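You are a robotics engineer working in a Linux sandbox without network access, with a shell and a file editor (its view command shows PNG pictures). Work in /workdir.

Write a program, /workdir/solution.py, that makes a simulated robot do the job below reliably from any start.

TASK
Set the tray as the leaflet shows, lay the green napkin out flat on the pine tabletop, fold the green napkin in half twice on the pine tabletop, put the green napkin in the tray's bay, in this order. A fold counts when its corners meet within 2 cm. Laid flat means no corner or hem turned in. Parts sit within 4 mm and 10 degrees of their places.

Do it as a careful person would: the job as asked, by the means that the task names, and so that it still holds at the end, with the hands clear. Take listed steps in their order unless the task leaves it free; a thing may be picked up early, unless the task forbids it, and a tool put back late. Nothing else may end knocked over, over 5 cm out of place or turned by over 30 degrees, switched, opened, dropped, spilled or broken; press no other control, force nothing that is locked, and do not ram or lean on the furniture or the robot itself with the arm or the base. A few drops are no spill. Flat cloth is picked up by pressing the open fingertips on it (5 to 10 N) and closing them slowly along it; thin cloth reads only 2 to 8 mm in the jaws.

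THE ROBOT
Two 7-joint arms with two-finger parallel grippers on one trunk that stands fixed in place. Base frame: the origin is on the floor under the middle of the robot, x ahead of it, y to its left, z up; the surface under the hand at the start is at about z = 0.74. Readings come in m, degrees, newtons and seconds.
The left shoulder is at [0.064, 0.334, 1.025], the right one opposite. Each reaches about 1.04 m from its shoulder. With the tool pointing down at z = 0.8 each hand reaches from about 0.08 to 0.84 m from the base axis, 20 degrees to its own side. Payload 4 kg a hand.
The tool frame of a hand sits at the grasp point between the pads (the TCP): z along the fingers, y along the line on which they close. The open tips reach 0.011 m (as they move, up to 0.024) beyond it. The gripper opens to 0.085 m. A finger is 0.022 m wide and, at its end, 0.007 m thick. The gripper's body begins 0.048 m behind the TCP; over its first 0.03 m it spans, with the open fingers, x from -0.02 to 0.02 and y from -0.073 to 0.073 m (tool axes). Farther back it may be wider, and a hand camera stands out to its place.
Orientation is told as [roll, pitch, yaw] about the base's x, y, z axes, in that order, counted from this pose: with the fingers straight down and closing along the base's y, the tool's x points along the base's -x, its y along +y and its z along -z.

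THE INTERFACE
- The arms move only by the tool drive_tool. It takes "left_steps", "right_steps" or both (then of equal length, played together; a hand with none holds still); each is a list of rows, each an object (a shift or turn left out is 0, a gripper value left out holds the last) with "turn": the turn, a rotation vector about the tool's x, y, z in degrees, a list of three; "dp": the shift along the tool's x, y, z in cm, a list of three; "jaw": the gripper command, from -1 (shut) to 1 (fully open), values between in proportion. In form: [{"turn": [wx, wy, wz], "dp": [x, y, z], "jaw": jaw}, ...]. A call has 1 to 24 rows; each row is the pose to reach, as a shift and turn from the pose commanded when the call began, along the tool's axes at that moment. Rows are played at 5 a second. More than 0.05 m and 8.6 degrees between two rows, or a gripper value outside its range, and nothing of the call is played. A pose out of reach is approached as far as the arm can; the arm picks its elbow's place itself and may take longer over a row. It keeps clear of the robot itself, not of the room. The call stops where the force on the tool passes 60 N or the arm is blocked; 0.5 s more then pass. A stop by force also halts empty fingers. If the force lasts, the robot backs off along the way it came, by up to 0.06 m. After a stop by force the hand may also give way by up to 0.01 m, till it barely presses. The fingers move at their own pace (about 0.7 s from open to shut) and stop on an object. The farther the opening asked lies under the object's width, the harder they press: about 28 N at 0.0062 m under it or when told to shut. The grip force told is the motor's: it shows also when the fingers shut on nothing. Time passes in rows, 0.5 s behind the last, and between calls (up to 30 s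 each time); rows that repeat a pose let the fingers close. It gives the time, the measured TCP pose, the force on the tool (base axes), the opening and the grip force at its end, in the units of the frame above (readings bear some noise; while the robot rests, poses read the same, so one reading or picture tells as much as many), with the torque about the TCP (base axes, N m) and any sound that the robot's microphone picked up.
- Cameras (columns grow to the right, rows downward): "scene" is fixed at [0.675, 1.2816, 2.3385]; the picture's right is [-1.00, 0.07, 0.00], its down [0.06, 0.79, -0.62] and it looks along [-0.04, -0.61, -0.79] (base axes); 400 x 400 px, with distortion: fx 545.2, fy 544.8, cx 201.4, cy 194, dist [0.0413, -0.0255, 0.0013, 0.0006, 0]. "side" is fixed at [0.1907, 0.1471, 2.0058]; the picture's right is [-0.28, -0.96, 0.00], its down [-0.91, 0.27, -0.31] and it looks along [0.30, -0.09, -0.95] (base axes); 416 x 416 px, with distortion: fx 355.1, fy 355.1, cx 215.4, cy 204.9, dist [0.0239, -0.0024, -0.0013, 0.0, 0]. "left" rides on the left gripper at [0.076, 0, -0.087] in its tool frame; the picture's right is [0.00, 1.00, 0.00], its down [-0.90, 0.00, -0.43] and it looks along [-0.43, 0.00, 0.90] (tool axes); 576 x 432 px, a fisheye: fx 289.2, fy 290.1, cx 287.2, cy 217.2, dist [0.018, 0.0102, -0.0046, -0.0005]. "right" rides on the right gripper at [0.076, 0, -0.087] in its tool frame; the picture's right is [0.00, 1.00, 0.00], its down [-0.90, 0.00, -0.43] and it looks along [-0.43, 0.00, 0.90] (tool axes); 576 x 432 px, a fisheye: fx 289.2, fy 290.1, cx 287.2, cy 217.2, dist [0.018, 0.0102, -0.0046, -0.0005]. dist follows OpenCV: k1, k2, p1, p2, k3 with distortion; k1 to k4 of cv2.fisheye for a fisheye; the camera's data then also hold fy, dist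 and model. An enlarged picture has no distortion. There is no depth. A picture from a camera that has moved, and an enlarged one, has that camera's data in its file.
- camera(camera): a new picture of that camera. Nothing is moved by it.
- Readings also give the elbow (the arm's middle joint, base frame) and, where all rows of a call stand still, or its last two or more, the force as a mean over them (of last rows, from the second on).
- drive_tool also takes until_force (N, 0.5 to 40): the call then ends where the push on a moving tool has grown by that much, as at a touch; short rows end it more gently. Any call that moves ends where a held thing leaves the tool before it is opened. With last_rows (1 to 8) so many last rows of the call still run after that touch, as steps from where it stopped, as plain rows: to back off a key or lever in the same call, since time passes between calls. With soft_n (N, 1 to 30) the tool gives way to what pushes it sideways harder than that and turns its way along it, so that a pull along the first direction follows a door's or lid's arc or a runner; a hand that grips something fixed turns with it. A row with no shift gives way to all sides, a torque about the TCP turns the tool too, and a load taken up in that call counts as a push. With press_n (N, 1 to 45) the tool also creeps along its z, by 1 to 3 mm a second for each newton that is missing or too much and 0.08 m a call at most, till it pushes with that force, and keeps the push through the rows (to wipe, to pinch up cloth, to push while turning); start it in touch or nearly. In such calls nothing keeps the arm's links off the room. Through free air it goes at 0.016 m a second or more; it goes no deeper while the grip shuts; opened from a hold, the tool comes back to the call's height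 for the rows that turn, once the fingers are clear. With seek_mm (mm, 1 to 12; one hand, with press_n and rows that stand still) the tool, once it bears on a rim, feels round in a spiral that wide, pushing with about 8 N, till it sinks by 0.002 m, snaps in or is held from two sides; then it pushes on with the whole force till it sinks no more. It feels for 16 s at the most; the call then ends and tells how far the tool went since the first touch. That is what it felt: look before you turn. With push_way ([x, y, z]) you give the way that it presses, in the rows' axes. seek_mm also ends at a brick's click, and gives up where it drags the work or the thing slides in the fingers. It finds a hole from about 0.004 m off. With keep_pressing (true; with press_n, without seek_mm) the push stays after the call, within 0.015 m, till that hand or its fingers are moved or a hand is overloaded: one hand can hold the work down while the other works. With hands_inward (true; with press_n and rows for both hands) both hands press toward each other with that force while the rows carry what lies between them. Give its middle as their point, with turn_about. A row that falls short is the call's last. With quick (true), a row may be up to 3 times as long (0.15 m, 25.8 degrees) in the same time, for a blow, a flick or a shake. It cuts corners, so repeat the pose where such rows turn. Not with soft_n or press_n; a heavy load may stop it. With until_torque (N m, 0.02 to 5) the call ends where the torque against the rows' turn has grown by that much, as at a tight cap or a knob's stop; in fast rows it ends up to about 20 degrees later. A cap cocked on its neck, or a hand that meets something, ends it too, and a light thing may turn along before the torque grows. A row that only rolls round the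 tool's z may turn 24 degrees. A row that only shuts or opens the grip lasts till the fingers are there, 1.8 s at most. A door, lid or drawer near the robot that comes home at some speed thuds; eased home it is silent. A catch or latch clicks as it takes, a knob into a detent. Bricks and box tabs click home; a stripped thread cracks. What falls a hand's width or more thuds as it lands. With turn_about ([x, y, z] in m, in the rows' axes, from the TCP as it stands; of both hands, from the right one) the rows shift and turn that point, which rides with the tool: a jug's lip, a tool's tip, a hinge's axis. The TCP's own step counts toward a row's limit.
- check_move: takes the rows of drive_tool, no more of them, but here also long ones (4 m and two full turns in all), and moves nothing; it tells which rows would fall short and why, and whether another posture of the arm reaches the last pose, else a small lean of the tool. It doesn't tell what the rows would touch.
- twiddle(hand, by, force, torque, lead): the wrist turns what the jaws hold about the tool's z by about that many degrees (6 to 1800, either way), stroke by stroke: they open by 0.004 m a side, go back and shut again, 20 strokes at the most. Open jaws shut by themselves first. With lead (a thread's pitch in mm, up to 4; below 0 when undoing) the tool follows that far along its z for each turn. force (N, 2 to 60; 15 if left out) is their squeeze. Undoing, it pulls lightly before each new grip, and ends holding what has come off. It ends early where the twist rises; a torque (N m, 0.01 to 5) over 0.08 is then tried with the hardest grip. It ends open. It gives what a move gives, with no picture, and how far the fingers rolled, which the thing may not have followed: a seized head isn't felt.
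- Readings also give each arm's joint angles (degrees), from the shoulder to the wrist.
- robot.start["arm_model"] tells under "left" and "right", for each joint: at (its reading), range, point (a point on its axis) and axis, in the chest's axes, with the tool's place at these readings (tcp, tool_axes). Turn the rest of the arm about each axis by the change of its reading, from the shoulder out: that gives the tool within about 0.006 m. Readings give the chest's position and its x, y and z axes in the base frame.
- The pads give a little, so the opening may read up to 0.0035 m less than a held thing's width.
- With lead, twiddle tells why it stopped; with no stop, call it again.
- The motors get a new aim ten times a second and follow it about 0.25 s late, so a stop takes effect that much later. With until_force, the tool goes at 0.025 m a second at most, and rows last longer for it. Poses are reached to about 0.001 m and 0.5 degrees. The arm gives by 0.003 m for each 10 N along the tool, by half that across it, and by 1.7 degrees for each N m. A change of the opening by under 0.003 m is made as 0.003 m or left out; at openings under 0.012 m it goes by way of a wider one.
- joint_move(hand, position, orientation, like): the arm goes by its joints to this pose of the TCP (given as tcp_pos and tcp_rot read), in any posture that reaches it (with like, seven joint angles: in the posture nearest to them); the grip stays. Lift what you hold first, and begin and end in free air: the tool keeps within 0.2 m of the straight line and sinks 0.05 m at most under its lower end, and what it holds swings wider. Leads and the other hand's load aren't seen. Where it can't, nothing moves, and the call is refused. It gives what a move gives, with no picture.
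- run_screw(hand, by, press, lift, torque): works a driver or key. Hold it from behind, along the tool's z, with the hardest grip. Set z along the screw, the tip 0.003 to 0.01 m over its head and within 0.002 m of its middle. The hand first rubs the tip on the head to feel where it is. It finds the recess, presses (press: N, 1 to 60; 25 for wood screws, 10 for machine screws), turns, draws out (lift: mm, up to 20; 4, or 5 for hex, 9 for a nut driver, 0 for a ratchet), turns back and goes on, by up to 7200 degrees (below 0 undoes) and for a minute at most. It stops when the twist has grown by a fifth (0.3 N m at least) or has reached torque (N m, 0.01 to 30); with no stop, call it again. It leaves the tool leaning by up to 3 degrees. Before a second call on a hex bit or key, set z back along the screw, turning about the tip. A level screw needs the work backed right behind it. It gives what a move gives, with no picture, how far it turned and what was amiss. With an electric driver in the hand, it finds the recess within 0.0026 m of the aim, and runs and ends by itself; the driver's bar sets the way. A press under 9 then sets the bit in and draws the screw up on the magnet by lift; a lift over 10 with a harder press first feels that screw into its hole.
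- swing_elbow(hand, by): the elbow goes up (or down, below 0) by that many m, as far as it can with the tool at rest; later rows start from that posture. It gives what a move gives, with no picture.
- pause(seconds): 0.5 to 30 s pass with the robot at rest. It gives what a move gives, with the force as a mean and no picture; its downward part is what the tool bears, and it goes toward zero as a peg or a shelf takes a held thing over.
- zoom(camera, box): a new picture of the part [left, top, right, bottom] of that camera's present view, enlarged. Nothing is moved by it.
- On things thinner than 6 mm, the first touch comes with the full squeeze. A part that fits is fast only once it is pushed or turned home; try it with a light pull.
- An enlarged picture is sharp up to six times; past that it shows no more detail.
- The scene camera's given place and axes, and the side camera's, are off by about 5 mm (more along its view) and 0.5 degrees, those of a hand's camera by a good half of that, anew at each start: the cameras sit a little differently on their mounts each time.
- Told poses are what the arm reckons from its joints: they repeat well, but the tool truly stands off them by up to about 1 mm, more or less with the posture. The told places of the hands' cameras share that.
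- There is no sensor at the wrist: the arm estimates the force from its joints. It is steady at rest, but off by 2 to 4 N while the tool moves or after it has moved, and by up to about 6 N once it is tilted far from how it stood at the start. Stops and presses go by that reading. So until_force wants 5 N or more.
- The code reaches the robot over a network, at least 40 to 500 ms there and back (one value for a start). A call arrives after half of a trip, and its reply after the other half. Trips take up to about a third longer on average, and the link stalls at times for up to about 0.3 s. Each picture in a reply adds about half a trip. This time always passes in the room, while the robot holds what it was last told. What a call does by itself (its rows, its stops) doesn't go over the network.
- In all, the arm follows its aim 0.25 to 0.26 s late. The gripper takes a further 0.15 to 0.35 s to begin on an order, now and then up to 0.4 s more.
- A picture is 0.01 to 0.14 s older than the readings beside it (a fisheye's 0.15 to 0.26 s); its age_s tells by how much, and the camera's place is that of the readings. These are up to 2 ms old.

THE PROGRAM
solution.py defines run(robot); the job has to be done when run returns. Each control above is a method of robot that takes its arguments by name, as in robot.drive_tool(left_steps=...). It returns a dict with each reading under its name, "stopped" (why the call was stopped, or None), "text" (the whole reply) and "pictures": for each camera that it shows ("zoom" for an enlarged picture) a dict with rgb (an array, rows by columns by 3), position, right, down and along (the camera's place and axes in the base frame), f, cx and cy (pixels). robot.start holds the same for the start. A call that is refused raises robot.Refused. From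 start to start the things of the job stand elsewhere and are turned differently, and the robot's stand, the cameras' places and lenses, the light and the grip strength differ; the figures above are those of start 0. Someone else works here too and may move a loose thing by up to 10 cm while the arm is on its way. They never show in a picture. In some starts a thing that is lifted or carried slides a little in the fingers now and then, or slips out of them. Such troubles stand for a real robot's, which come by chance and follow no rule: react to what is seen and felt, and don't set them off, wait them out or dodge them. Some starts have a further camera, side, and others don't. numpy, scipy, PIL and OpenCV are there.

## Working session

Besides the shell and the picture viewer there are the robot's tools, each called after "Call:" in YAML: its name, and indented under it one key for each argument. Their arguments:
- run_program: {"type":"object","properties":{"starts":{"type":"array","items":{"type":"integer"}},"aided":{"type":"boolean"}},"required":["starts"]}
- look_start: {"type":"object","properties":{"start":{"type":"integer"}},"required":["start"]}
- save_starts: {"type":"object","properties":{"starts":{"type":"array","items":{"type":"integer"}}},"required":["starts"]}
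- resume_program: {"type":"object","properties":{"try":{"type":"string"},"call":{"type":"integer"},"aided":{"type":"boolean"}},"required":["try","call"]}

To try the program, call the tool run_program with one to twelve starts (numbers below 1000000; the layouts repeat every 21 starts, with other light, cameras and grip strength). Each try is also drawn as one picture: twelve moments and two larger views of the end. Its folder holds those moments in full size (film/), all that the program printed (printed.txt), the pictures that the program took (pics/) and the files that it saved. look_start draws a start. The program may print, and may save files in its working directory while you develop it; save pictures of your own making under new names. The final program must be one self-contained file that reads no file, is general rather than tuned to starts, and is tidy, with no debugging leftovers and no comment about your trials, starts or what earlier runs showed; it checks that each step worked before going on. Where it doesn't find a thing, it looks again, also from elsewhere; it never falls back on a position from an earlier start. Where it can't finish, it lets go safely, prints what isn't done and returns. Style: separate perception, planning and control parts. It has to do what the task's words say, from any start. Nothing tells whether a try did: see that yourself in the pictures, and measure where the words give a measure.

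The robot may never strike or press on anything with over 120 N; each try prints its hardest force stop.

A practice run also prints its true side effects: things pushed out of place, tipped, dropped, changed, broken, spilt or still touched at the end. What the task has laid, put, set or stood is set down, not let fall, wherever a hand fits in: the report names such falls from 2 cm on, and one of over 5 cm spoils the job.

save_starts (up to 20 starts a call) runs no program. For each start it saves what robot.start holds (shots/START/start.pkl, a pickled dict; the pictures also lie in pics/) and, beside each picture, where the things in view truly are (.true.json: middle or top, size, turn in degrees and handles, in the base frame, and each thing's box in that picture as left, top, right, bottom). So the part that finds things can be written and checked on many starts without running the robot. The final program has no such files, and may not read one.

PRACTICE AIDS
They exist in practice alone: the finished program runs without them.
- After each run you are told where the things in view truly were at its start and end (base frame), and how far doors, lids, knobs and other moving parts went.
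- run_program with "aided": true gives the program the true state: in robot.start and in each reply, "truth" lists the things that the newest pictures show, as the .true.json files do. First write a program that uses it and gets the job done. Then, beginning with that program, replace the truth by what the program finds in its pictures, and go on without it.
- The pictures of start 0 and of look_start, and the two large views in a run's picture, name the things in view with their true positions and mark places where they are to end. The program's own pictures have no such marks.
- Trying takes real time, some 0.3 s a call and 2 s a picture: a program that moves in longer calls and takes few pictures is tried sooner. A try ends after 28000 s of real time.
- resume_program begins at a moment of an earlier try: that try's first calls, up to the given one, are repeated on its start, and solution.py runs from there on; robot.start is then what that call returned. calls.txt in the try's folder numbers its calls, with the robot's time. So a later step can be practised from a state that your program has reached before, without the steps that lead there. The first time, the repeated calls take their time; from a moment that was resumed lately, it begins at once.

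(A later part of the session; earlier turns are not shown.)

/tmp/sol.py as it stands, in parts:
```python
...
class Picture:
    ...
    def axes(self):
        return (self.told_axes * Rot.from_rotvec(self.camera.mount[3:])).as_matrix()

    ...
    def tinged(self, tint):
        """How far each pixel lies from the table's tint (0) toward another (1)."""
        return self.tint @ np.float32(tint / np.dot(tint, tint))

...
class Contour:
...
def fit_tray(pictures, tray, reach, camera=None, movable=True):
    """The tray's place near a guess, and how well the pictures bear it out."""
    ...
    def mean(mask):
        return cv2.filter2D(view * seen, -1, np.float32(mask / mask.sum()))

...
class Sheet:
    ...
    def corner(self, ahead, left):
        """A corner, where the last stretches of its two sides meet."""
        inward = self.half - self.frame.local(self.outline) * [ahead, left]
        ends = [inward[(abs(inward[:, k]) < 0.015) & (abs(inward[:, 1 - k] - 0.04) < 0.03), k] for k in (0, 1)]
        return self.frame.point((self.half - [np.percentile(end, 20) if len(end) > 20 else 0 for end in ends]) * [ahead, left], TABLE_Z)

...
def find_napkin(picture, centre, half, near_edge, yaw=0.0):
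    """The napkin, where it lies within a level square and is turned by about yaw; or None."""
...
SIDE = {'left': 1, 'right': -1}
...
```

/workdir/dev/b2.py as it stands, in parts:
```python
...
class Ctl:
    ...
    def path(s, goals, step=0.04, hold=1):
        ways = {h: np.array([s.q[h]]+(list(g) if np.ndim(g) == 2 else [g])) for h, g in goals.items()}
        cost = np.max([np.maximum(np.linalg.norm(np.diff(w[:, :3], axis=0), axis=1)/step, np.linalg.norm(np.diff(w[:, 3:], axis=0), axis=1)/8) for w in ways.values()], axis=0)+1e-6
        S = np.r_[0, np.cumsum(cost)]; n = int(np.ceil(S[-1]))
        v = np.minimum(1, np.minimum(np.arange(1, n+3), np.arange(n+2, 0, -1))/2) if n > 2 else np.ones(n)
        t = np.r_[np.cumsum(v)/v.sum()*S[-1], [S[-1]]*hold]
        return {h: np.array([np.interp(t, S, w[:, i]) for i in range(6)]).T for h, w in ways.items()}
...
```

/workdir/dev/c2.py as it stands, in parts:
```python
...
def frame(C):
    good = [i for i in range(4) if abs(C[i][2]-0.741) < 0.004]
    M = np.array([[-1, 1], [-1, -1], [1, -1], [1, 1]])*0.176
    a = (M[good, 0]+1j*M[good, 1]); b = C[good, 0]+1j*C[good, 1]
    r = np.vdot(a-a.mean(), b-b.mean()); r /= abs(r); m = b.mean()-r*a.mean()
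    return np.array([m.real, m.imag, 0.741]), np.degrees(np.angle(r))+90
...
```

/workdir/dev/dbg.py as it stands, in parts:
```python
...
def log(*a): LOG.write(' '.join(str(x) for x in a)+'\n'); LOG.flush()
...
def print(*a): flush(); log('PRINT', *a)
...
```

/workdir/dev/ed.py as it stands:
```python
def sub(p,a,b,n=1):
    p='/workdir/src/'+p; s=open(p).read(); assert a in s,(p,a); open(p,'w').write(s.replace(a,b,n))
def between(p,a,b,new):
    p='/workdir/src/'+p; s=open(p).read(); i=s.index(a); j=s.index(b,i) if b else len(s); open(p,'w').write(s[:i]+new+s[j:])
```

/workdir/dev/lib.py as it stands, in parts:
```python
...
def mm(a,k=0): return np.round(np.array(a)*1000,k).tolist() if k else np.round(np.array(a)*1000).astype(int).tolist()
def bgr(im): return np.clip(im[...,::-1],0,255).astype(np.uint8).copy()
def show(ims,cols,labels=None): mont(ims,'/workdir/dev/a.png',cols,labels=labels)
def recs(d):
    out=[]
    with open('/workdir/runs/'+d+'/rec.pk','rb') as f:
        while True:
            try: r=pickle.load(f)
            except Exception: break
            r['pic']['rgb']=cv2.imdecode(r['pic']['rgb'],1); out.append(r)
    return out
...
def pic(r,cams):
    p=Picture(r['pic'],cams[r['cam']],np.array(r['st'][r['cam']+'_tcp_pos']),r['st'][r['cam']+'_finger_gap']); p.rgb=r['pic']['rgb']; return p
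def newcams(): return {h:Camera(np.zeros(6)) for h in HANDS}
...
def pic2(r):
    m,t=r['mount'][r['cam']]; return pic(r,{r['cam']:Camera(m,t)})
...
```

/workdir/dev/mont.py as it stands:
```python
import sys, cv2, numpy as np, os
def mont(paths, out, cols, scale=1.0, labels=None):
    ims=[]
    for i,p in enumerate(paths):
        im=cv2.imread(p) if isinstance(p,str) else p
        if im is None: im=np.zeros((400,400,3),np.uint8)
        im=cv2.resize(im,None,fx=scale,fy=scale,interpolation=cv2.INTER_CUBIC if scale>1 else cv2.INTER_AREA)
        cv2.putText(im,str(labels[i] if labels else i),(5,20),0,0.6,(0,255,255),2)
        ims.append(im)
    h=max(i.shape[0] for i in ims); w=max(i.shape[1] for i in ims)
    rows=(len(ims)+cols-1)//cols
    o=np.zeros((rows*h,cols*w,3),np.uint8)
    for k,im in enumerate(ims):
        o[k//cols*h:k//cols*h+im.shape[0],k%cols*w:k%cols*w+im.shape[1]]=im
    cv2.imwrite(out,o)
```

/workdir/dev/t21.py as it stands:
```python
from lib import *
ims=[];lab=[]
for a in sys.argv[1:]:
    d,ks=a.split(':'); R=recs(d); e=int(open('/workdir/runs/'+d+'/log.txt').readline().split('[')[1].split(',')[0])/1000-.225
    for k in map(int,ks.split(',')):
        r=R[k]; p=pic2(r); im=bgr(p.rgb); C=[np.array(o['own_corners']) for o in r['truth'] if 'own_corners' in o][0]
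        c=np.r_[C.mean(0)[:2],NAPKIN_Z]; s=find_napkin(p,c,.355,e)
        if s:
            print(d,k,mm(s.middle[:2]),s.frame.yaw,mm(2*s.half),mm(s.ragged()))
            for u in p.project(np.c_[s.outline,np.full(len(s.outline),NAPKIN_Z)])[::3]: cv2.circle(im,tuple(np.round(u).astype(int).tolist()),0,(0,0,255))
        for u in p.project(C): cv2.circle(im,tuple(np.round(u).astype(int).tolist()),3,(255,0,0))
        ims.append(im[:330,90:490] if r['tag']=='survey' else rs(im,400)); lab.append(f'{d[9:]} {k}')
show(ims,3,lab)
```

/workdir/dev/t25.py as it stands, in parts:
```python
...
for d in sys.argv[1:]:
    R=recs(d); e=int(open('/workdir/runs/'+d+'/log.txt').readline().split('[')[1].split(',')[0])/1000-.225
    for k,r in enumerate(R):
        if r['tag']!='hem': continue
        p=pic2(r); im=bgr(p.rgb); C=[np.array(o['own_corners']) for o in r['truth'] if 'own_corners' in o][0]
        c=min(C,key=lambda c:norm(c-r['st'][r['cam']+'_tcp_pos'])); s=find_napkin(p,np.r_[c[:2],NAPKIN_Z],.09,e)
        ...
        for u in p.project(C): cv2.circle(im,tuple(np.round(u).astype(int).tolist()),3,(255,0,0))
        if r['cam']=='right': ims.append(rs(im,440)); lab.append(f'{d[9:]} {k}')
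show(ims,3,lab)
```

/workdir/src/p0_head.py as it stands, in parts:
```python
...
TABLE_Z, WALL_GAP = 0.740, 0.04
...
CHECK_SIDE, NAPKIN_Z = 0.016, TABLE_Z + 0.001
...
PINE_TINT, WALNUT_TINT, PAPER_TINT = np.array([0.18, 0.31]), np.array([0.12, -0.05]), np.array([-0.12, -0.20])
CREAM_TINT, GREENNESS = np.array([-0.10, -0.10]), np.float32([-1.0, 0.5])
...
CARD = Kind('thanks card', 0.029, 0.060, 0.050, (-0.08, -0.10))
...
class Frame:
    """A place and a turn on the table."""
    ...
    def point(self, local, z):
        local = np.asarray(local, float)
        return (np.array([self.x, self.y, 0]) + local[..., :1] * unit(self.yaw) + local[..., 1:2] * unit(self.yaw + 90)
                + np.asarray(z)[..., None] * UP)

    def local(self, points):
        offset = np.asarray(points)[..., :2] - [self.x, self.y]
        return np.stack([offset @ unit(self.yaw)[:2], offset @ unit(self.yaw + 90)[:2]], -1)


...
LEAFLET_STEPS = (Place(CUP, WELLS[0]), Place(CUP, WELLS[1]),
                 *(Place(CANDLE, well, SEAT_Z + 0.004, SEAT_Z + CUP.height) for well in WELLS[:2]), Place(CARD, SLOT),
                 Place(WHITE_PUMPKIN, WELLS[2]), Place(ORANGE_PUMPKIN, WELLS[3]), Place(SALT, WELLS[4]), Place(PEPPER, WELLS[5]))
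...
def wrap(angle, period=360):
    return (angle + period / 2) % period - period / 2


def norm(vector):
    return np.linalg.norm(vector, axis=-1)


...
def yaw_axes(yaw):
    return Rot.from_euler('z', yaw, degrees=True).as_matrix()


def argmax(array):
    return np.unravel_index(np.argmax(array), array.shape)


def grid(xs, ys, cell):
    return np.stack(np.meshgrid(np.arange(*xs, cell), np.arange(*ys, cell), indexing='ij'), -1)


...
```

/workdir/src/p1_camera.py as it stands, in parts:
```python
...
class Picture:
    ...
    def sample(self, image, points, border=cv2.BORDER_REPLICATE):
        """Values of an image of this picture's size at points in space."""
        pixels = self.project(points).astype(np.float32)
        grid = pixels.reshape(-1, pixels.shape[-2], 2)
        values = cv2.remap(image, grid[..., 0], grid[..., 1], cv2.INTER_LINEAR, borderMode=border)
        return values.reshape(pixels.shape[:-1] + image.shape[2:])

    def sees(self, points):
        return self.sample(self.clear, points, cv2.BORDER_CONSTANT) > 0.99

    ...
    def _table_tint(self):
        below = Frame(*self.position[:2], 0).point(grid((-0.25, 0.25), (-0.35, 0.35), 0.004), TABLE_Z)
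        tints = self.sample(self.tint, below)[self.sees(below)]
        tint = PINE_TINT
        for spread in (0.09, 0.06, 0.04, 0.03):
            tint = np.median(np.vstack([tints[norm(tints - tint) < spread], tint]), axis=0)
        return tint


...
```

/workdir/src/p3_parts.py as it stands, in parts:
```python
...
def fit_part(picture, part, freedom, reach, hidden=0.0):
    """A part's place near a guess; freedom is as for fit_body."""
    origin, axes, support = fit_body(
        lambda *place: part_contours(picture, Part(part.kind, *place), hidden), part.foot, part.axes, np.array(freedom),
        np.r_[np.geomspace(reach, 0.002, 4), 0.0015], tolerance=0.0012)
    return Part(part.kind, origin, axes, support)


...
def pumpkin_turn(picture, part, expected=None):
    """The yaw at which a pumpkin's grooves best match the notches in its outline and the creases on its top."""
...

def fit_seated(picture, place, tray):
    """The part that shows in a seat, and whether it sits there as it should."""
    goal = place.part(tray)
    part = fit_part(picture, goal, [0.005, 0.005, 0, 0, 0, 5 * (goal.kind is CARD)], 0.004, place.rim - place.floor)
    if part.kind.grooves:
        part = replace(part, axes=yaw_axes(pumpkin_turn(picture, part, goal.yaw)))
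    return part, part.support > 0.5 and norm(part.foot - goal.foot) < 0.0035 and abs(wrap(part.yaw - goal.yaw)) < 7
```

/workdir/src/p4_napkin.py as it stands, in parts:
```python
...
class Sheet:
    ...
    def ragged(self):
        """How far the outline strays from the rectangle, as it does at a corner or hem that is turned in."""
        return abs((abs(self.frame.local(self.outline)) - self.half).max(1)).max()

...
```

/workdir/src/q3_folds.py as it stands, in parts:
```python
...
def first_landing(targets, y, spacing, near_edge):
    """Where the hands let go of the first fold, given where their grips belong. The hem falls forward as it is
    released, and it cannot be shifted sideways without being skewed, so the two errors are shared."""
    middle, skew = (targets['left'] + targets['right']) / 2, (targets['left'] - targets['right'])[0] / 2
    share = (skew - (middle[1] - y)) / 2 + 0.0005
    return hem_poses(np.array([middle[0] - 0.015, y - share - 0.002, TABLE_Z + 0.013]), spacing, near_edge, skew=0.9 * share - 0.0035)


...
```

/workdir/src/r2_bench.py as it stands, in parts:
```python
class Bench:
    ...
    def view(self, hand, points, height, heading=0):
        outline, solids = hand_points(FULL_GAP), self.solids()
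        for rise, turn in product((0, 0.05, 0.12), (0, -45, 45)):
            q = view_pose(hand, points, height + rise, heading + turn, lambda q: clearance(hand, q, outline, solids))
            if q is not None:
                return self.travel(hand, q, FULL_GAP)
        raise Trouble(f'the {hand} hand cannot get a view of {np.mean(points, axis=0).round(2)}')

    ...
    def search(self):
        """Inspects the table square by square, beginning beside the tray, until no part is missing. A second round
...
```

```bash
cd /workdir/dev; python - <<'E'
from ed import *
sub('p1_camera.py','''        tints = self.sample(self.tint, below)[self.sees(below)]
        tint = PINE_TINT
        for spread in (0.09, 0.06, 0.04, 0.03):''','''        tints, shades = (self.sample(image, below)[self.sees(below)] for image in (self.tint, self.shade))
        tints, tint = tints[shades > np.percentile(shades, 40)], PINE_TINT
        for spread in (0.14, 0.09, 0.06, 0.04, 0.03):''')
E
cat > t27.py <<'E'
from lib import *
# top-down views of near hem
ims=[];lab=[]
for a in sys.argv[1:]:
    d,ks=a.split(':'); R=recs(d); e=int(open('/workdir/runs/'+d+'/log.txt').readline().split('[')[1].split(',')[0])/1000-.225
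    for k in map(int,ks.split(',')):
        r=R[k]; p=pic2(r); C=[np.array(o['own_corners']) for o in r['truth'] if 'own_corners' in o][0]
        c=np.r_[C.mean(0)[:2],NAPKIN_Z]
        g=Frame(e,c[1],0).point(grid((-.06,.06),(-.22,.22),.001),NAPKIN_Z)[::-1,::-1]
        rgb=p.sample(np.float32(p.rgb),g); t=p.sample(p.tint,g); sh=p.sample(p.shade,g)
        f=lambda a,lo,hi: np.repeat(np.uint8(np.clip((a-lo)/(hi-lo),0,1)*255)[...,None],3,-1)
        ims+=[bgr(rgb),f(t@GREENNESS,-.1,.3),f(t[...,1],-.35,.1)]; lab+=[f'{d[9:]} {k}','','']
show(ims,3,lab)
E
python - <<'E'
from lib import *
for d in ('034_start230','034_start226','034_start223'):
    R=recs(d); print(d,[(k,r['tag'][:3]+r['cam'][0]) for k,r in enumerate(R) if r['tag'] in('survey','hem')])
E
cat ../runs/034_start230/log.txt | tail -4 | cut -c1-900
```

```text
034_start230 [(48, 'surl'), (49, 'surl'), (50, 'surl'), (51, 'surl'), (52, 'surl'), (53, 'surl'), (54, 'surl')]
034_start226 [(52, 'surl'), (53, 'surl'), (54, 'surl'), (55, 'surl'), (56, 'surl'), (57, 'surl'), (58, 'heml'), (59, 'hemr'), (60, 'surl'), (61, 'surl'), (62, 'surl'), (63, 'heml'), (64, 'hemr'), (65, 'surl'), (66, 'surl'), (67, 'surl'), (68, 'surl'), (69, 'heml'), (70, 'hemr'), (73, 'surl'), (74, 'surl'), (75, 'surl'), (76, 'heml'), (78, 'surl'), (79, 'surl'), (81, 'surl'), (82, 'surl'), (83, 'heml')]
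034_start223 [(48, 'surl'), (49, 'surl'), (50, 'surl'), (51, 'surl'), (52, 'surl'), (53, 'heml'), (54, 'hemr'), (57, 'surl'), (58, 'surl'), (59, 'surl'), (60, 'heml'), (62, 'surl'), (63, 'surl'), (65, 'surl'), (66, 'surl'), (67, 'heml')]
lay_flat k48 | S [180, 214] 6.2 [352, 350] rag 9 ov [22, -21] | S [214, 347] 1.8 [346, 351] rag 14 ov [-23, -43] t386 n199
first_fold k50 | S [170, 336] -1.8 [347, 349] rag 19 ov [8, 20] | S [169, 342] -0.5 [346, 350] rag 24 ov [12, 6] | S [168, 337] -3.2 [351, 352] rag 18 ov [12, 20] | S [165, 342] -0.5 [346, 350] rag 26 ov [14, 20] | S [165, 342] -0.5 [345, 351] rag 20 ov [15, 21] TROUBLE the napkin could not be brought to the table's edge
PRINT Stopped because the napkin could not be brought to the table's edge. Not done: the first fold, the second fold, putting the napkin in the bay.
end t 483.3 cpu 36 elbow y -0.4689
```

```bash
cd /workdir/dev; python t27.py 034_start230:51,52,54 034_start226:57 034_start223:52 034_start214:52 034_start228:52
```

```text
(no output)
```

View /workdir/dev/a.png

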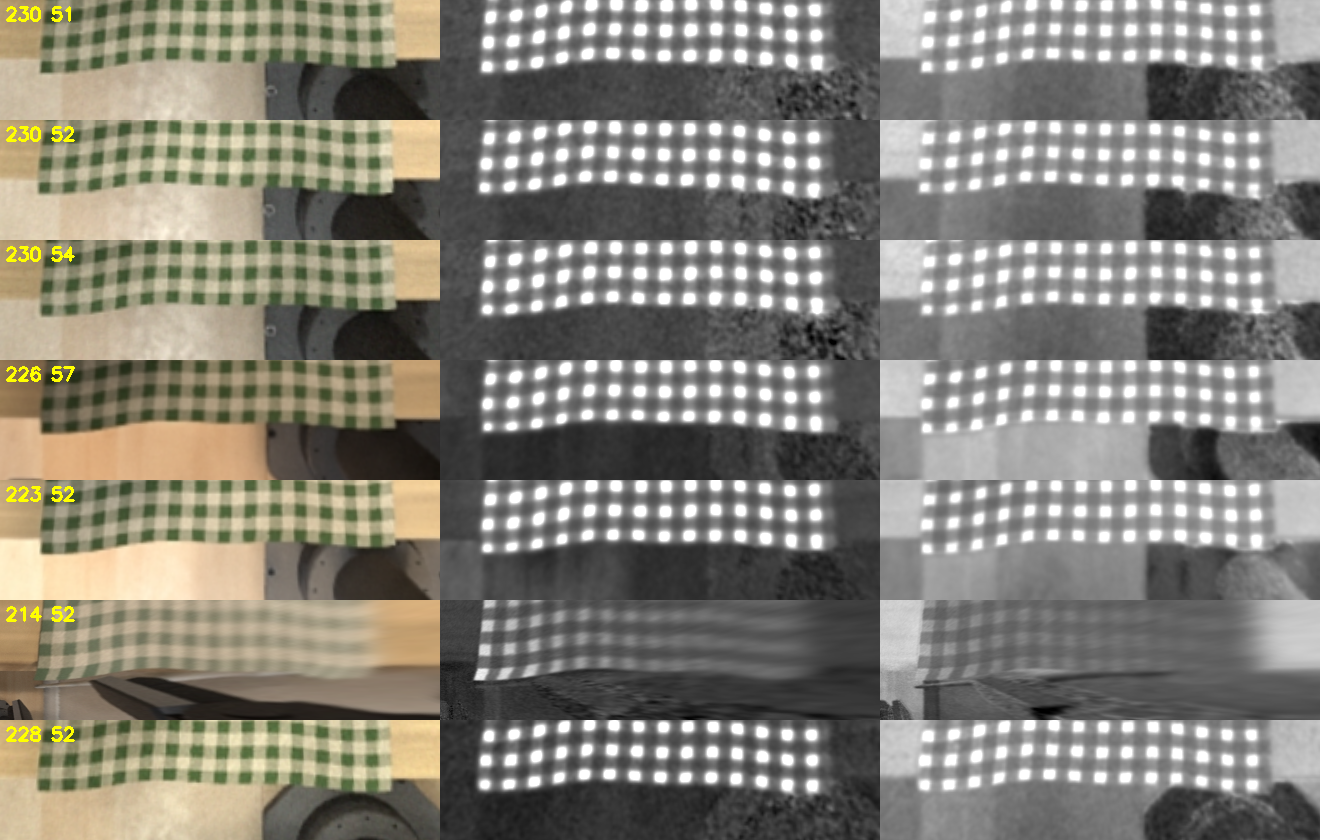

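```bash
cd /workdir/dev; cat > t28.py <<'E'
from lib import *
# near-corner errors in survey and hem pictures, old vs new segmentation
old=napkin_cover
def new(picture, cells, cell, near_edge):
    seen = picture.sees(cells)
    tint, shade = picture.sample(picture.tint, cells), picture.sample(picture.shade, cells)
    green, pale = tint @ GREENNESS * seen, picture.sample(picture.tinged(CREAM_TINT), cells)
    checks = ndimage.binary_opening((green > 0.12) & (tint[..., 0] < -0.1) & (tint[..., 1] > -0.15), iterations=2)
    close_by = ndimage.distance_transform_edt(~checks) * cell < 1.6 * CHECK_SIDE
    on_table = seen & (cells[..., 0] > near_edge + 0.004)
    bare = np.float32(on_table & ~close_by)
    sheen = cv2.blur(np.clip(pale, 0, 0.8) * bare, (81, 81)) / (cv2.blur(bare, (81, 81)) + 1e-3)
    lit = shade > cv2.blur(shade * (checks & on_table), (81, 81)) / (cv2.blur(np.float32(checks & on_table), (81, 81)) + 1e-3) - 0.35
    beyond = (green > 0.06) & (tint[..., 1] > -0.19) & lit & (picture.sample(picture.glare, cells) < 0.3)
    cover = ndimage.binary_opening(close_by & np.where(on_table, (green > 0.06) | (pale > 0.5 + 0.7 * sheen), beyond), iterations=2)
    cover = cv2.morphologyEx(np.uint8(cover), cv2.MORPH_CLOSE, cv2.getStructuringElement(cv2.MORPH_ELLIPSE, (33, 33)))
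    patches, count = ndimage.label(cover)
    sizes = np.bincount(patches[checks], minlength=count + 1)
    return ndimage.binary_fill_holes((patches == sizes.argmax()) & (patches > 0)), seen
for d in sum([sorted(glob.glob('/workdir/runs/'+g)) for g in sys.argv[1].split(',')],[]):
    d=os.path.basename(d); R=recs(d); L=open('/workdir/runs/'+d+'/log.txt').readline()
    if '213' in d: continue
    e=int(L.split('[')[1].split(',')[0])/1000-.225; row=[]
    for i,r in enumerate(R):
        if r['tag'] not in('survey','hem'): continue
        C=[np.array(o['own_corners']) for o in r['truth'] if 'own_corners' in o]
        if not C or C[0][:,0].min()>e: continue
        p=pic2(r); C=C[0]; c=np.r_[C.mean(0)[:2],NAPKIN_Z]; near=C[C[:,0]<e+.02]; res=[]
        for napkin_cover in (old,new):
            if r['tag']=='survey':
                s=find_napkin(p,c,.355,e); res.append([mm(s.corner(-1,k)[0]-near[:,0][near[:,1]*k>(near[:,1]*k).max()-.03].min()) for k in ((1,-1) if np.ptp(near[:,1])>.1 else (1,))])
            else:
                cc=min(C,key=lambda c:norm(c-r['st'][r['cam']+'_tcp_pos'])); s=find_napkin(p,np.r_[cc[:2],NAPKIN_Z],.09,e); res.append(s and mm((s.corner(-1,SIDE[r['cam']])-cc)[:2]))
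        row.append(('%d%s%s'%(i,r['tag'][0],res[0])+('>%s'%res[1] if res[0]!=res[1] else '')).replace(' ',''))
    if row: print(d[1:3],d[9:],' '.join(row))
E
python t28.py '034_*,033_*'
```

```text
34 214 50s[5,-3] 51s[5,-4] 52h[-2,3] 53h[0,2] 58s[-1] 59h[-9,3] 64s[1] 65s[2] 66h[-2,14]
34 215 48s[-42] 50s[0,-5] 51h[2,-1] 52h[-2,0] 57s[0] 58h[-1,0] 63s[-3] 64h[-1,2]
34 217 51s[-3] 53s[6,-2] 55s[7,-4] 57s[2,-3]
34 218 57s[120] 60s[2,-5] 61s[1,-5] 62h[1,3] 63h[-1,1] 68s[-2] 69h[-3,0] 74s[4] 75s[7] 76h[1,0]
34 223 48s[81] 50s[13,-3] 52s[0,-6] 53h[0,3] 54h[-1,3] 59s[-3] 60h[-7,-3] 65s[-2] 66s[-3] 67h[-3,7]
34 226 54s[0,-5] 56s[1,-8] 57s[1,-7] 58h[0,5] 59h[-25,-1] 60s[1,-7] 62s[1,-9] 63h[-1,4] 64h[-27,0] 65s[1,-8] 67s[0,-8] 68s[1,-8] 69h[0,5] 70h[-3,1] 75s[-4] 76h[-6,4] 81s[-1] 82s[-2] 83h[-4,8]
34 227 48s[-11] 50s[0,-6] 51s[0,-7] 52h[-1,3] 53h[-1,2] 58s[-2] 59h[-6,1] 64s[-2] 65s[-1] 66h[-1,7]
34 228 50s[1] 52s[0,-7] 53h[0,5] 54h[-2,1] 59s[-1] 60h[-4,1] 65s[-2] 66h[-3,6]
34 229 50s[-3,-5] 52s[-3,-8] 53h[1,0] 54h[-3,-1] 59s[-4] 60h[-4,-9] 65s[-1] 66h[9,-2]
34 230 48s[1] 50s[-1,-12] 51s[-1,-14] 52s[0,-8] 53s[0,-11] 54s[0,-15]
33 214 53s[0,-6] 54s[1,-8] 55s[0,-7] 56h[-3,2] 57h[-2,3] 62s[0] 63h[-5,3] 68s[-3] 69s[-3] 70h[-4,12]
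33 216 48s[114] 50s[1,-6] 51h[3,3] 52h[-1,1] 57s[0] 58h[-1,4] 63s[0] 64h[0,4]
33 222 54s[-3,-8] 55h[-1,1] 56h[-9,-1] 61s[-3] 62h[-3,-1] 67s[-3] 68s[-3] 69h[-2,-4]
33 224 52s[2,-3] 54s[3,-6] 55h[0,3] 56h[-2,1] 61s[2] 62h[-2,1] 67s[1] 68s[5] 69h[-2,5]
```

```bash
cd /workdir/dev; sed -i 's/^from lib import \*/from lib import *\nimport lib/; s/for napkin_cover in (old,new):/for lib.napkin_cover in (old,new):/' t28.py; python t28.py '034_*,033_*'
```

```text
34 214 50s[5,-3]>[5,1] 51s[5,-4]>[5,0] 52h[-2,3] 53h[0,2] 58s[-1] 59h[-9,3] 64s[1] 65s[2] 66h[-2,14]
34 215 48s[-42] 50s[0,-5]>[0,-4] 51h[2,-1] 52h[-2,0] 57s[0] 58h[-1,0] 63s[-3] 64h[-1,2]
34 217 51s[-3] 53s[6,-2] 55s[7,-4] 57s[2,-3]
34 218 57s[120] 60s[2,-5]>[2,-4] 61s[1,-5]>[1,-4] 62h[1,3] 63h[-1,1] 68s[-2] 69h[-3,0] 74s[4] 75s[7] 76h[1,0]
34 223 48s[81] 50s[13,-3]>[-1,-3] 52s[0,-6]>[0,-3] 53h[0,3] 54h[-1,3] 59s[-3] 60h[-7,-3] 65s[-2] 66s[-3] 67h[-3,7]
34 226 54s[0,-5] 56s[1,-8]>[1,-5] 57s[1,-7]>[1,-4] 58h[0,5] 59h[-25,-1]>[-1,1] 60s[1,-7]>[1,-4] 62s[1,-9]>[1,-5] 63h[-1,4]>[0,4] 64h[-27,0]>[-3,1] 65s[1,-8]>[1,-5] 67s[0,-8]>[1,-5] 68s[1,-8]>[1,-5] 69h[0,5]>[1,5] 70h[-3,1] 75s[-4] 76h[-6,4]>[-5,4] 81s[-1] 82s[-2] 83h[-4,8]
34 227 48s[-11] 50s[0,-6]>[0,-4] 51s[0,-7]>[0,-4] 52h[-1,3] 53h[-1,2] 58s[-2] 59h[-6,1] 64s[-2] 65s[-1] 66h[-1,7]
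34 228 50s[1] 52s[0,-7]>[0,-4] 53h[0,5] 54h[-2,1] 59s[-1] 60h[-4,1] 65s[-2] 66h[-3,6]
34 229 50s[-3,-5] 52s[-3,-8]>[-2,-6] 53h[1,0] 54h[-3,-1] 59s[-4] 60h[-4,-9] 65s[-1] 66h[9,-2]
34 230 48s[1] 50s[-1,-12]>[-1,-3] 51s[-1,-14]>[-1,-4] 52s[0,-8]>[-1,-2] 53s[0,-11]>[0,-4] 54s[0,-15]>[0,-4]
33 214 53s[0,-6]>[0,-3] 54s[1,-8]>[0,-3] 55s[0,-7]>[0,-3] 56h[-3,2] 57h[-2,3] 62s[0] 63h[-5,3] 68s[-3] 69s[-3] 70h[-4,12]
33 216 48s[114] 50s[1,-6]>[1,-4] 51h[3,3] 52h[-1,1] 57s[0] 58h[-1,4] 63s[0] 64h[0,4]
33 222 54s[-3,-8]>[-4,-4] 55h[-1,1] 56h[-9,-1]>[-2,-1] 61s[-3] 62h[-3,-1] 67s[-3] 68s[-3] 69h[-2,-4]
33 224 52s[2,-3] 54s[3,-6]>[2,-5] 55h[0,3] 56h[-2,1]>[-1,1] 61s[2] 62h[-2,1] 67s[1] 68s[5] 69h[-2,5]
```

```bash
cd /workdir/dev; python - <<'E'
from ed import *
between('p4_napkin.py','def napkin_cover','    cover = cv2.morphologyEx','''def napkin_cover(picture, cells, cell, near_edge):
    """Which cells the napkin covers and which are in view. Its green checks tell it from everything else, and its
    cream ones from the tabletop round it. Beyond the table's edge, what is grey, dark or glaring is left out."""
    def nearby(values, mask):
        return cv2.blur(values * mask, (81, 81)) / (cv2.blur(np.float32(mask), (81, 81)) + 1e-3)

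    seen = picture.sees(cells)
    tint, shade, glare, pale = (picture.sample(image, cells) for image in (picture.tint, picture.shade, picture.glare, picture.tinged(CREAM_TINT)))
    green = tint @ GREENNESS * seen
    checks = ndimage.binary_opening((green > 0.12) & (tint[..., 0] < -0.1) & (tint[..., 1] > -0.15), iterations=2)
    close_by = ndimage.distance_transform_edt(~checks) * cell < 1.6 * CHECK_SIDE
    on_table = seen & (cells[..., 0] > near_edge + 0.004)
    cream = on_table & (pale > 0.5 + 0.7 * nearby(np.clip(pale, 0, 0.8), on_table & ~close_by))
    clothlike = (tint[..., 1] > -0.19) & (shade > nearby(shade, checks & on_table) - 0.35) & (glare < 0.3)
    cover = ndimage.binary_opening(close_by & (cream | ((green > 0.06) & (on_table | clothlike))), iterations=2)
''')
E
sed -n 30,60p ../src/p4_napkin.py; cat ed.py; tail -5 ../runs/034_start217/log.txt | cut -c1-1200; grep -h card ../runs/034_start225/log.txt | cut -c1-700;  grep -h thancar ../runs/034_start225/log.txt | cut -c1-700
```

```text
        """Whether it has its full size and all its corners."""
        tips = [norm(self.outline - self.corner(*signs)[:2]).min() for signs in product((-1, 1), repeat=2)]
        return abs(2 * self.half - size).max() < 0.012 and self.ragged() < 0.018 and max(tips) < 0.012


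def napkin_cover(picture, cells, cell, near_edge):
    """Which cells the napkin covers and which are in view. Its green checks tell it from everything else, and its
    cream ones from the tabletop round it. Beyond the table's edge, what is grey, dark or glaring is left out."""
    def nearby(values, mask):
        return cv2.blur(values * mask, (81, 81)) / (cv2.blur(np.float32(mask), (81, 81)) + 1e-3)

    seen = picture.sees(cells)
    tint, shade, glare, pale = (picture.sample(image, cells) for image in (picture.tint, picture.shade, picture.glare, picture.tinged(CREAM_TINT)))
    green = tint @ GREENNESS * seen
    checks = ndimage.binary_opening((green > 0.12) & (tint[..., 0] < -0.1) & (tint[..., 1] > -0.15), iterations=2)
    close_by = ndimage.distance_transform_edt(~checks) * cell < 1.6 * CHECK_SIDE
    on_table = seen & (cells[..., 0] > near_edge + 0.004)
    cream = on_table & (pale > 0.5 + 0.7 * nearby(np.clip(pale, 0, 0.8), on_table & ~close_by))
    clothlike = (tint[..., 1] > -0.19) & (shade > nearby(shade, checks & on_table) - 0.35) & (glare < 0.3)
    cover = ndimage.binary_opening(close_by & (cream | ((green > 0.06) & (on_table | clothlike))), iterations=2)
    cover = cv2.morphologyEx(np.uint8(cover), cv2.MORPH_CLOSE, cv2.getStructuringElement(cv2.MORPH_ELLIPSE, (33, 33)))
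    patches, count = ndimage.label(cover)
    sizes = np.bincount(patches[checks], minlength=count + 1)
    return ndimage.binary_fill_holes((patches == sizes.argmax()) & (patches > 0)), seen


def find_napkin(picture, centre, half, near_edge, yaw=0.0):
    """The napkin, where it lies within a level square and is turned by about yaw; or None."""
    cell = 0.001
    cells = Frame(*centre[:2], 0).point(grid((-half, half), (-half, half), cell), centre[2])
    cover, seen = napkin_cover(picture, cells, cell, near_edge)
def sub(p,a,b,n=1):
    p='/workdir/src/'+p; s=open(p).read(); assert a in s,(p,a); open(p,'w').write(s.replace(a,b,n))
def between(p,a,b,new):
    p='/workdir/src/'+p; s=open(p).read(); i=s.index(a); j=s.index(b,i) if b else len(s); open(p,'w').write(s[:i]+new+s[j:])
peppsha k47 look 1.0 [-1, 0, 0] g50/0/0 pre 1.0 [-1, -2] gap 0.0312  h24/32/50 T [-0.0, -0.2] 0.1 aim [-0.3, 0.2] 0.0 1.0 [-2, -1, 0] z0.0 T [-0.0, 0.2] -0.1 seen 0.99 [1, 0] 0 set [-3, 0, 0] OK t401 n194
  stop 203 lay_flat stopped in row 2 (left hand): the held thing left the tool; the comman
lay_flat k51 | S [206, 246] 11.8 [350, 350] rag 13 ov [13, -64] | S [203, 344] -4.5 [330, 348] rag 25 ov [-39, -14] | S [187, 349] -0.5 [335, 345] rag 22 ov [-9, -10] | S [208, 350] -1.8 [341, 343] rag 26 ov [-30, -27] | S [187, 349] 0.2 [340, 343] rag 21 ov [-3, -12] | S [203, 352] 0.8 [338, 342] rag 21 ov [-19, -30] | S [188, 351] 1.0 [339, 344] rag 17 ov [-2, -14] TROUBLE the napkin does not lie flat
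PRINT Stopped because the napkin does not lie flat. Not done: laying the napkin flat, the first fold, the second fold, putting the napkin in the bay.
end t 534.3 cpu 38 elbow y -0.4171
thancar k34 search6 thanc8,oranp7,pepps10,salts8,whitp10 look 0.85 [0, -1, 0, 0, 'tilt', 5] g0/-10/0 pre 0.76 [0, 1] gap 0.058  h50/50/50 T [-0.7, -0.0] 0.3 aim [0.0, 0.0] 0.0 0.76 [0, 0, 1, 0, 'tilt', 5] z9.9 z10.0 T [-1.0, -0.2] 0.1 aim [2.4, 2.2] 0.1 0.58 [2, 3, 0, 1, 'tilt', 6] z9.9 z10.0 z9.7 z9.6 z9.7 z9.8 z9.0 z8.6 T [0.5, 0.2] 0.1 aim [0.0, 0.0] 0.0 0.58 [4, 3, 0, 0, 'tilt', 15] z9.7 z9.2 z9.3 z9.1 z8.4 z7.7 z7.5 TROUBLE the thanks card does not go into its seat LOST at [141, 0, 24] gap 0.058 [([134, -2, 54], 25)] T [1.3, 0.1] -0.0 seen 0.31 [-2, 2] 0 set [-8, 3, -10, 0, 'tilt', 90] thancar k47 E46 E25 search22 oranp8,salts9,pepps10,whitp9 TROUBLE no thanks card was found standing on
PRINT Stopped because no thanks card was found standing on the table. Not done: setting the tray, laying the napkin flat, the first fold, the second fold, putting the napkin in the bay.
thancar k30 look 1.0 [-2, 0, 0, 1] g-18/-10/18 pre 1.0 [-1, 1] gap 0.058  h40/46/51 T [-0.9, 0.2] 0.2 aim [-0.3, -0.0] -0.1 1.0 [-3, 0, 0, 0] z-0.9 T [0.8, 0.2] 0.0 seen 0.22 [0, 5] -1 set [-4, 0, 0, 0, 'tilt', 5] FAIL t235 n124
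thancar k34 search6 thanc8,oranp7,pepps10,salts8,whitp10 look 0.85 [0, -1, 0, 0, 'tilt', 5] g0/-10/0 pre 0.76 [0, 1] gap 0.058  h50/50/50 T [-0.7, -0.0] 0.3 aim [0.0, 0.0] 0.0 0.76 [0, 0, 1, 0, 'tilt', 5] z9.9 z10.0 T [-1.0, -0.2] 0.1 aim [2.4, 2.2] 0.1 0.58 [2, 3, 0, 1, 'tilt', 6] z9.9 z10.0 z9.7 z9.6 z9.7 z9.8 z9.0 z8.6 T [0.5, 0.2] 0.1 aim [0.0, 0.0] 0.0 0.58 [4, 3, 0, 0, 'tilt', 15] z9.7 z9.2 z9.3 z9.1 z8.4 z7.7 z7.5 TROUBLE the thanks card does not go into its seat LOST at [141, 0, 24] gap 0.058 [([134, -2, 54], 25)] T [1.3, 0.1] -0.0 seen 0.31 [-2, 2] 0 set [-8, 3, -10, 0, 'tilt', 90] thancar k47 E46 E25 search22 oranp8,salts9,pepps10,whitp9 TROUBLE no thanks card was found standing on
```

```bash
cd /workdir/dev; python - <<'E'
from ed import *
between('p3_parts.py','def fit_seated',None,'''def fit_seated(picture, place, tray):
    """The part that shows in a seat, and whether it sits there as it should. The card has some play in its slot."""
    goal, fits = place.part(tray), []
    for lean in (0, -5, 5) if goal.kind is CARD else (0,):
        guess = replace(goal, axes=goal.axes @ Rot.from_euler('y', lean, degrees=True).as_matrix())
        part = fit_part(picture, guess, [0.005, 0.005, 0, 0, 0, 5 * (goal.kind is CARD)], 0.004, place.rim - place.floor)
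        if part.kind.grooves:
            part = replace(part, axes=yaw_axes(pumpkin_turn(picture, part, goal.yaw)))
        fits.append((part, part.support > 0.5 and norm(part.foot - goal.foot) < 0.0035 and abs(wrap(part.yaw - goal.yaw)) < 7))
    return max(fits, key=lambda fit: (fit[1], fit[0].support))
''')
E
python - <<'E'
from lib import *
for d in sorted(glob.glob('/workdir/runs/03[34]_*')):
    d=os.path.basename(d); R=recs(d); L=open('/workdir/runs/'+d+'/log.txt').readline(); t=[int(v) for v in L.split('[')[1].split(']')[0].split(',')]
    row=[]
    for r in R:
        if r['tag'] in('set thancar','lost thancar'):
            p=pic2(r); tray=fit_tray([p],Frame(t[0]/1000,t[1]/1000,0),.006)[0]; part,ok=fit_seated(p,LEAFLET_STEPS[4],tray)
            row+=[ok,round(part.support,2),mm(part.foot-LEAFLET_STEPS[4].part(tray).foot)[:2],round(np.degrees(np.arcsin(part.axes[0,2]))),[o['tilt'] for o in r['truth'] if o['name']==CARD.name]]
    print(d,*row)
E
python t21.py 034_start217:51,52,53,55,56,57
```

```text
033_start214 True 1.0 [0, 0] 0 [0]
033_start215
033_start216 True 0.99 [0, 0] 0 [0]
033_start222 True 0.94 [3, -1] 0 [2]
033_start223 True 1.0 [0, 0] 0 [0]
033_start224 True 1.0 [0, 0] 0 [0]
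033_start225
033_start226 True 1.0 [0, -1] 0 [0]
033_start227
033_start228
033_start229
033_start230
034_start213 True 1.0 [0, 0] 0 [0]
034_start214 True 1.0 [0, 0] 0 [0]
034_start215 True 1.0 [0, 0] 0 [0]
034_start217 True 1.0 [0, 0] 0 [0]
034_start218 True 1.0 [0, 0] 0 [0]
034_start223 True 1.0 [0, 0] 0 [0]
034_start225 True 1.0 [0, 0] 5 [5] True 0.53 [-3, 1] -5 [90] False 0.5 [0, -3] 5 [90]
034_start226 True 1.0 [0, -1] 0 [0]
034_start227 True 1.0 [0, 0] 0 [0]
034_start228 True 1.0 [0, 0] 0 [0]
034_start229 True 1.0 [0, 0] 0 [0]
034_start230 True 1.0 [0, 0] 0 [0]
034_start217 51 [523, 246] 12.0 [350, 350] 11
034_start217 52 [520, 345] -4.25 [330, 348] 24
034_start217 53 [504, 349] -0.5 [336, 345] 21
034_start217 55 [504, 349] 0.25 [340, 343] 21
034_start217 56 [521, 351] 0.75 [338, 342] 20
034_start217 57 [506, 351] 0.75 [340, 343] 18
```

View /workdir/dev/a.png

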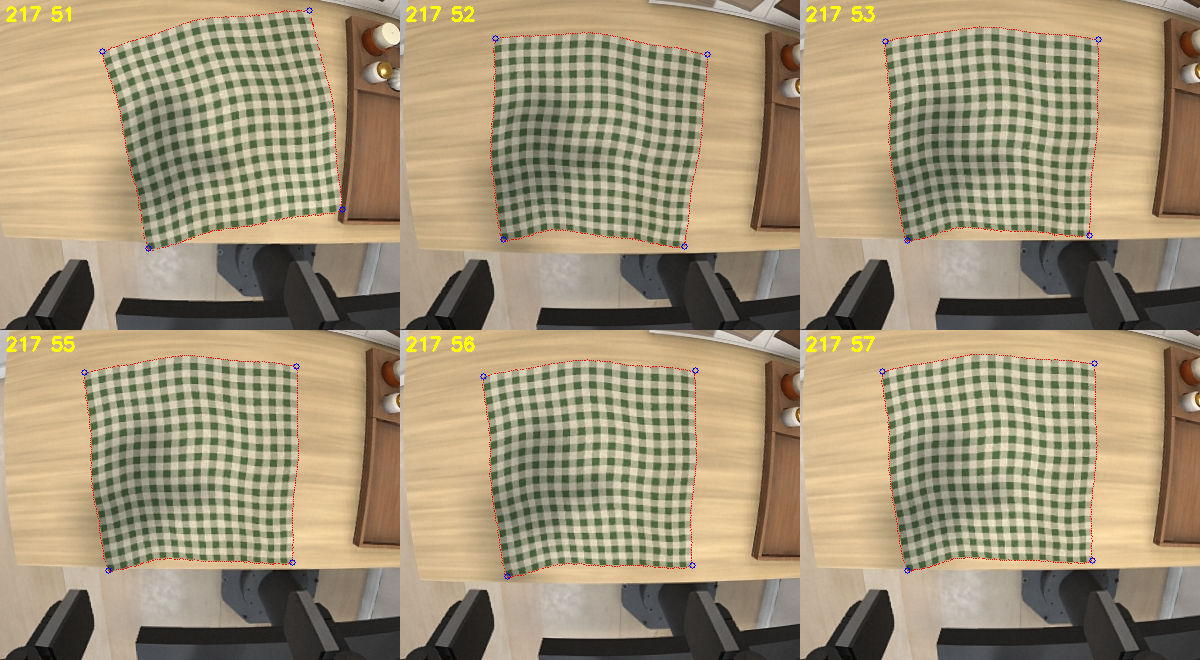

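```bash
cd /workdir/dev; python - <<'E'
from ed import *
sub('p3_parts.py',"fits.append((part, part.support > 0.5 and norm(part.foot - goal.foot) < 0.0035 and abs(wrap(part.yaw - goal.yaw)) < 7))",
"""shows = part.support > (0.75 if goal.kind is CARD else 0.5)
        fits.append((part, shows and norm(part.foot - goal.foot) < 0.0035 and abs(wrap(part.yaw - goal.yaw)) < 7))""")
sub('p4_napkin.py',"< 0.012 and self.ragged() < 0.018 and max(tips) < 0.012","< 0.024 and self.ragged() < 0.028 and max(tips) < 0.014")
sub('q3_folds.py',"middle[0] - 0.015, y - share - 0.002, TABLE_Z + 0.013]), spacing, near_edge, skew=0.9 * share - 0.0035)","middle[0] - 0.0145, y - share - 0.002, TABLE_Z + 0.013]), spacing, near_edge, skew=0.9 * share - 0.0016)")
E
cat > t29.py <<'E'
from lib import *
for d in sum([sorted(glob.glob('/workdir/runs/'+g)) for g in sys.argv[1].split(',')],[]):
    d=os.path.basename(d); R=recs(d); L=open('/workdir/runs/'+d+'/log.txt').readline()
    e=int(L.split('[')[1].split(',')[0])/1000-.225; row=[]
    for i,r in enumerate(R):
        if r['tag']=='survey' and R[i-1]['tag']=='near':
            C=[np.array(o['own_corners']) for o in r['truth'] if 'own_corners' in o][0]; p=pic2(r)
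            s=find_napkin(p,np.r_[C.mean(0)[:2]-[.08,0],NAPKIN_Z],.3,e); two=np.ptp(C[:,1])>.2
            w=[s.frame.local(s.corner(1,k))[0]-s.frame.local(s.corner(-1,k))[0] for k in (1,-1)]; l=[s.frame.local(s.corner(k,1))[1]-s.frame.local(s.corner(k,-1))[1] for k in (1,-1)]
            row+=['|',mm(2*s.half),'w',mm(w),'l',mm(l),'rag',mm(s.ragged()),'true',*([mm(C[3]-C[0])[:2],mm(C[2]-C[1])[:2]] if two else [mm(max(norm(a-b) for a in C for b in C))])]
    if row: print(d[1:3],d[9:],' '.join(str(x).replace(' ','') for x in row))
E
python t29.py '034_*,033_*'
```

```text
34 214 | [175,355] w [180,174] l [359,357] rag 8 true [2,-1] [-3,-9] | [184,177] w [184,185] l [179,188] rag 16 true 17
34 215 | [176,349] w [174,177] l [351,355] rag 8 true [-6,5] [6,-3] | [178,177] w [179,180] l [179,186] rag 12 true 12
34 218 | [175,352] w [174,177] l [354,355] rag 9 true [-5,-2] [2,-5] | [176,177] w [180,177] l [177,190] rag 15 true 14
34 223 | [175,355] w [176,176] l [358,356] rag 8 true [-3,-1] [-1,-7] | [180,178] w [180,181] l [179,187] rag 11 true 10
34 226 | [177,356] w [177,178] l [357,359] rag 7 true [1,0] [4,-5] | [179,180] w [181,179] l [180,190] rag 12 true 9
34 227 | [175,354] w [174,177] l [362,356] rag 9 true [1,-5] [1,-15] | [183,181] w [183,182] l [181,189] rag 11 true 18
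34 228 | [174,352] w [175,174] l [356,354] rag 22 true [-1,-2] [-1,-9] | [179,176] w [179,179] l [177,188] rag 14 true 12
34 229 | [176,352] w [175,178] l [360,354] rag 10 true [-4,-7] [2,-10] | [179,179] w [180,179] l [180,192] rag 14 true 13
33 214 | [178,353] w [178,179] l [355,358] rag 9 true [-1,5] [8,-3] | [181,180] w [181,182] l [179,194] rag 14 true 9
33 216 | [177,351] w [174,179] l [354,355] rag 8 true [-3,3] [9,-5] | [177,180] w [178,180] l [180,191] rag 12 true 13
33 222 | [177,349] w [176,179] l [352,356] rag 8 true [-3,4] [12,0] | [174,182] w [176,178] l [182,194] rag 14 true 17
33 224 | [178,350] w [176,179] l [352,356] rag 8 true [-3,6] [11,-2] | [178,178] w [178,181] l [178,188] rag 13 true 9
```

```bash
cd /workdir; cat > dev/errs.py <<'E'
import glob,re,sys,numpy as np
A=[];B=[];E=[]
for g in sys.argv[1:]:
  for d in sorted(glob.glob('/workdir/runs/'+g+'_*')):
    t=open(d+'/log.txt').read()
    m1=re.search(r'ERR1 (\[.*?\]) (\[.*?\])',t); m2=re.search(r'ERR2 (\d+) (\[\[.*?\]\])',t); m3=re.search(r'END (\d+) (\[\[.*?\]\])',t)
    if not m1: continue
    row=[d.split('/')[-1].replace('_start',' '),'L%d'%(int(d.split('start')[1])%21),eval(m1[1])[:2],eval(m1[2])[:2]]; E.append(row[2]+row[3])
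    for m,L in((m2,A),(m3,B)):
        if m: C=np.array(eval(m[2])); C=(C-C[2])[[1,0,3]]; L.append(C); row+=['|',m[1],*C.tolist()]
    print(' '.join(str(x).replace(', ',',') for x in row))
f=lambda a: str(np.round(a,1).tolist()).replace(', ',',')
for n,L in(('E1',E),('F2 C1,C0,C3',A),('END',B)):
    if L: print(n,f(np.mean(L,0)),'sd',f(np.std(L,0)))
E
python dev/errs.py 032 033; python dev/errs.py 034
```

```text
032 12 L12 [-8,5] [13,-2] | 15 [-3,-12] [-3,3] [-4,-8] | 13 [11,1,1] [-1,-4,2] [7,-6,4]
032 211 L1 [-7,4] [12,-1] | 11 [-5,-8] [-1,-2] [0,-11] | 13 [12,-2,0] [9,2,2] [13,0,2]
032 218 L8 [-9,4] [12,-1] | 13 [-4,-10] [0,2] [0,-11] | 14 [14,1,1] [1,0,1] [11,2,4]
032 220 L10 [-6,2] [-5,-8] | 12 [-8,6] [-8,8] [-11,-2]
033 214 L4 [-1,5] [8,-3] | 9 [-5,-7] [-8,1] [-7,-4]
033 216 L6 [-3,3] [9,-5] | 13 [-8,-7] [-1,5] [-6,-2] | 11 [10,-6] [0,0] [6,-6]
033 222 L12 [-3,4] [12,0] | 17 [-1,-11] [3,5] [2,0] | 17 [16,5] [0,3] [0,2]
033 224 L14 [-3,6] [11,-2] | 9 [-6,-7] [-3,1] [-3,-7] | 12 [12,-4] [5,-3] [11,-5]
E1 [-5.0,4.1,9.0,-2.8] sd [2.7,1.2,5.5,2.4]
F2 C1,C0,C3 [[-5.0,-7.0],[-2.6,2.9],[-3.6,-5.6]] sd [[2.2,5.2],[3.6,2.9],[4.0,4.0]]
034 214 L4 [2,-1] [-3,-9] | 17 [-11,5] [-9,-1] [-17,-1] | 22 [-2,-9] [10,-6] [8,-21]
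034 215 L5 [-6,5] [6,-3] | 12 [-4,-5] [-3,2] [-3,-10] | 16 [10,-1] [8,-2] [16,-1]
034 218 L8 [-5,-2] [2,-5] | 14 [-6,-3] [4,4] [-7,-5] | 13 [1,-8] [0,4] [6,-8]
034 223 L13 [-3,-1] [-1,-7] | 10 [-7,2] [-4,5] [-9,-3] | 12 [0,-6] [2,-3] [6,-10]
034 226 L16 [1,0] [4,-5] | 9 [-8,-2] [-5,3] [-8,0] | 11 [4,-6] [2,-5] [3,-10]
034 227 L17 [1,-5] [1,-15] | 18 [-16,0] [-4,5] [-17,3] | 22 [2,-15] [4,-5] [5,-21]
034 228 L18 [-1,-2] [-1,-9] | 12 [-9,2] [-3,4] [-11,-3] | 14 [2,-8] [2,-1] [9,-10]
034 229 L19 [-4,-7] [2,-10] | 13 [-10,-3] [0,6] [-11,0] | 16 [5,-7] [-2,2] [6,-12]
E1 [-1.9,-1.6,1.2,-7.9] sd [2.8,3.3,2.7,3.5]
F2 C1,C0,C3 [[-8.9,-0.5],[-3.0,3.5],[-10.4,-2.4]] sd [[3.4,3.1],[3.5,2.1],[4.5,3.7]]
END [[2.8,-7.5],[3.2,-2.0],[7.4,-11.6]] sd [[3.4,3.6],[3.7,3.3],[3.7,6.2]]Traceback (most recent call last):
  File "/workdir/dev/errs.py", line 14, in <module>
    if L: print(n,f(np.mean(L,0)),'sd',f(np.std(L,0)))
                    ~~~~~~~^^^^^
    return _methods._mean(a, axis=axis, dtype=dtype,
           ~~~~~~~~~~~~~~^^^^^^^^^^^^^^^^^^^^^^^^^^^
                          out=out, **kwargs)
                          ^^^^^^^^^^^^^^^^^^
    arr = asanyarray(a)
ValueError: setting an array element with a sequence. The requested array has an inhomogeneous shape after 2 dimensions. The detected shape was (6, 3) + inhomogeneous part.
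```

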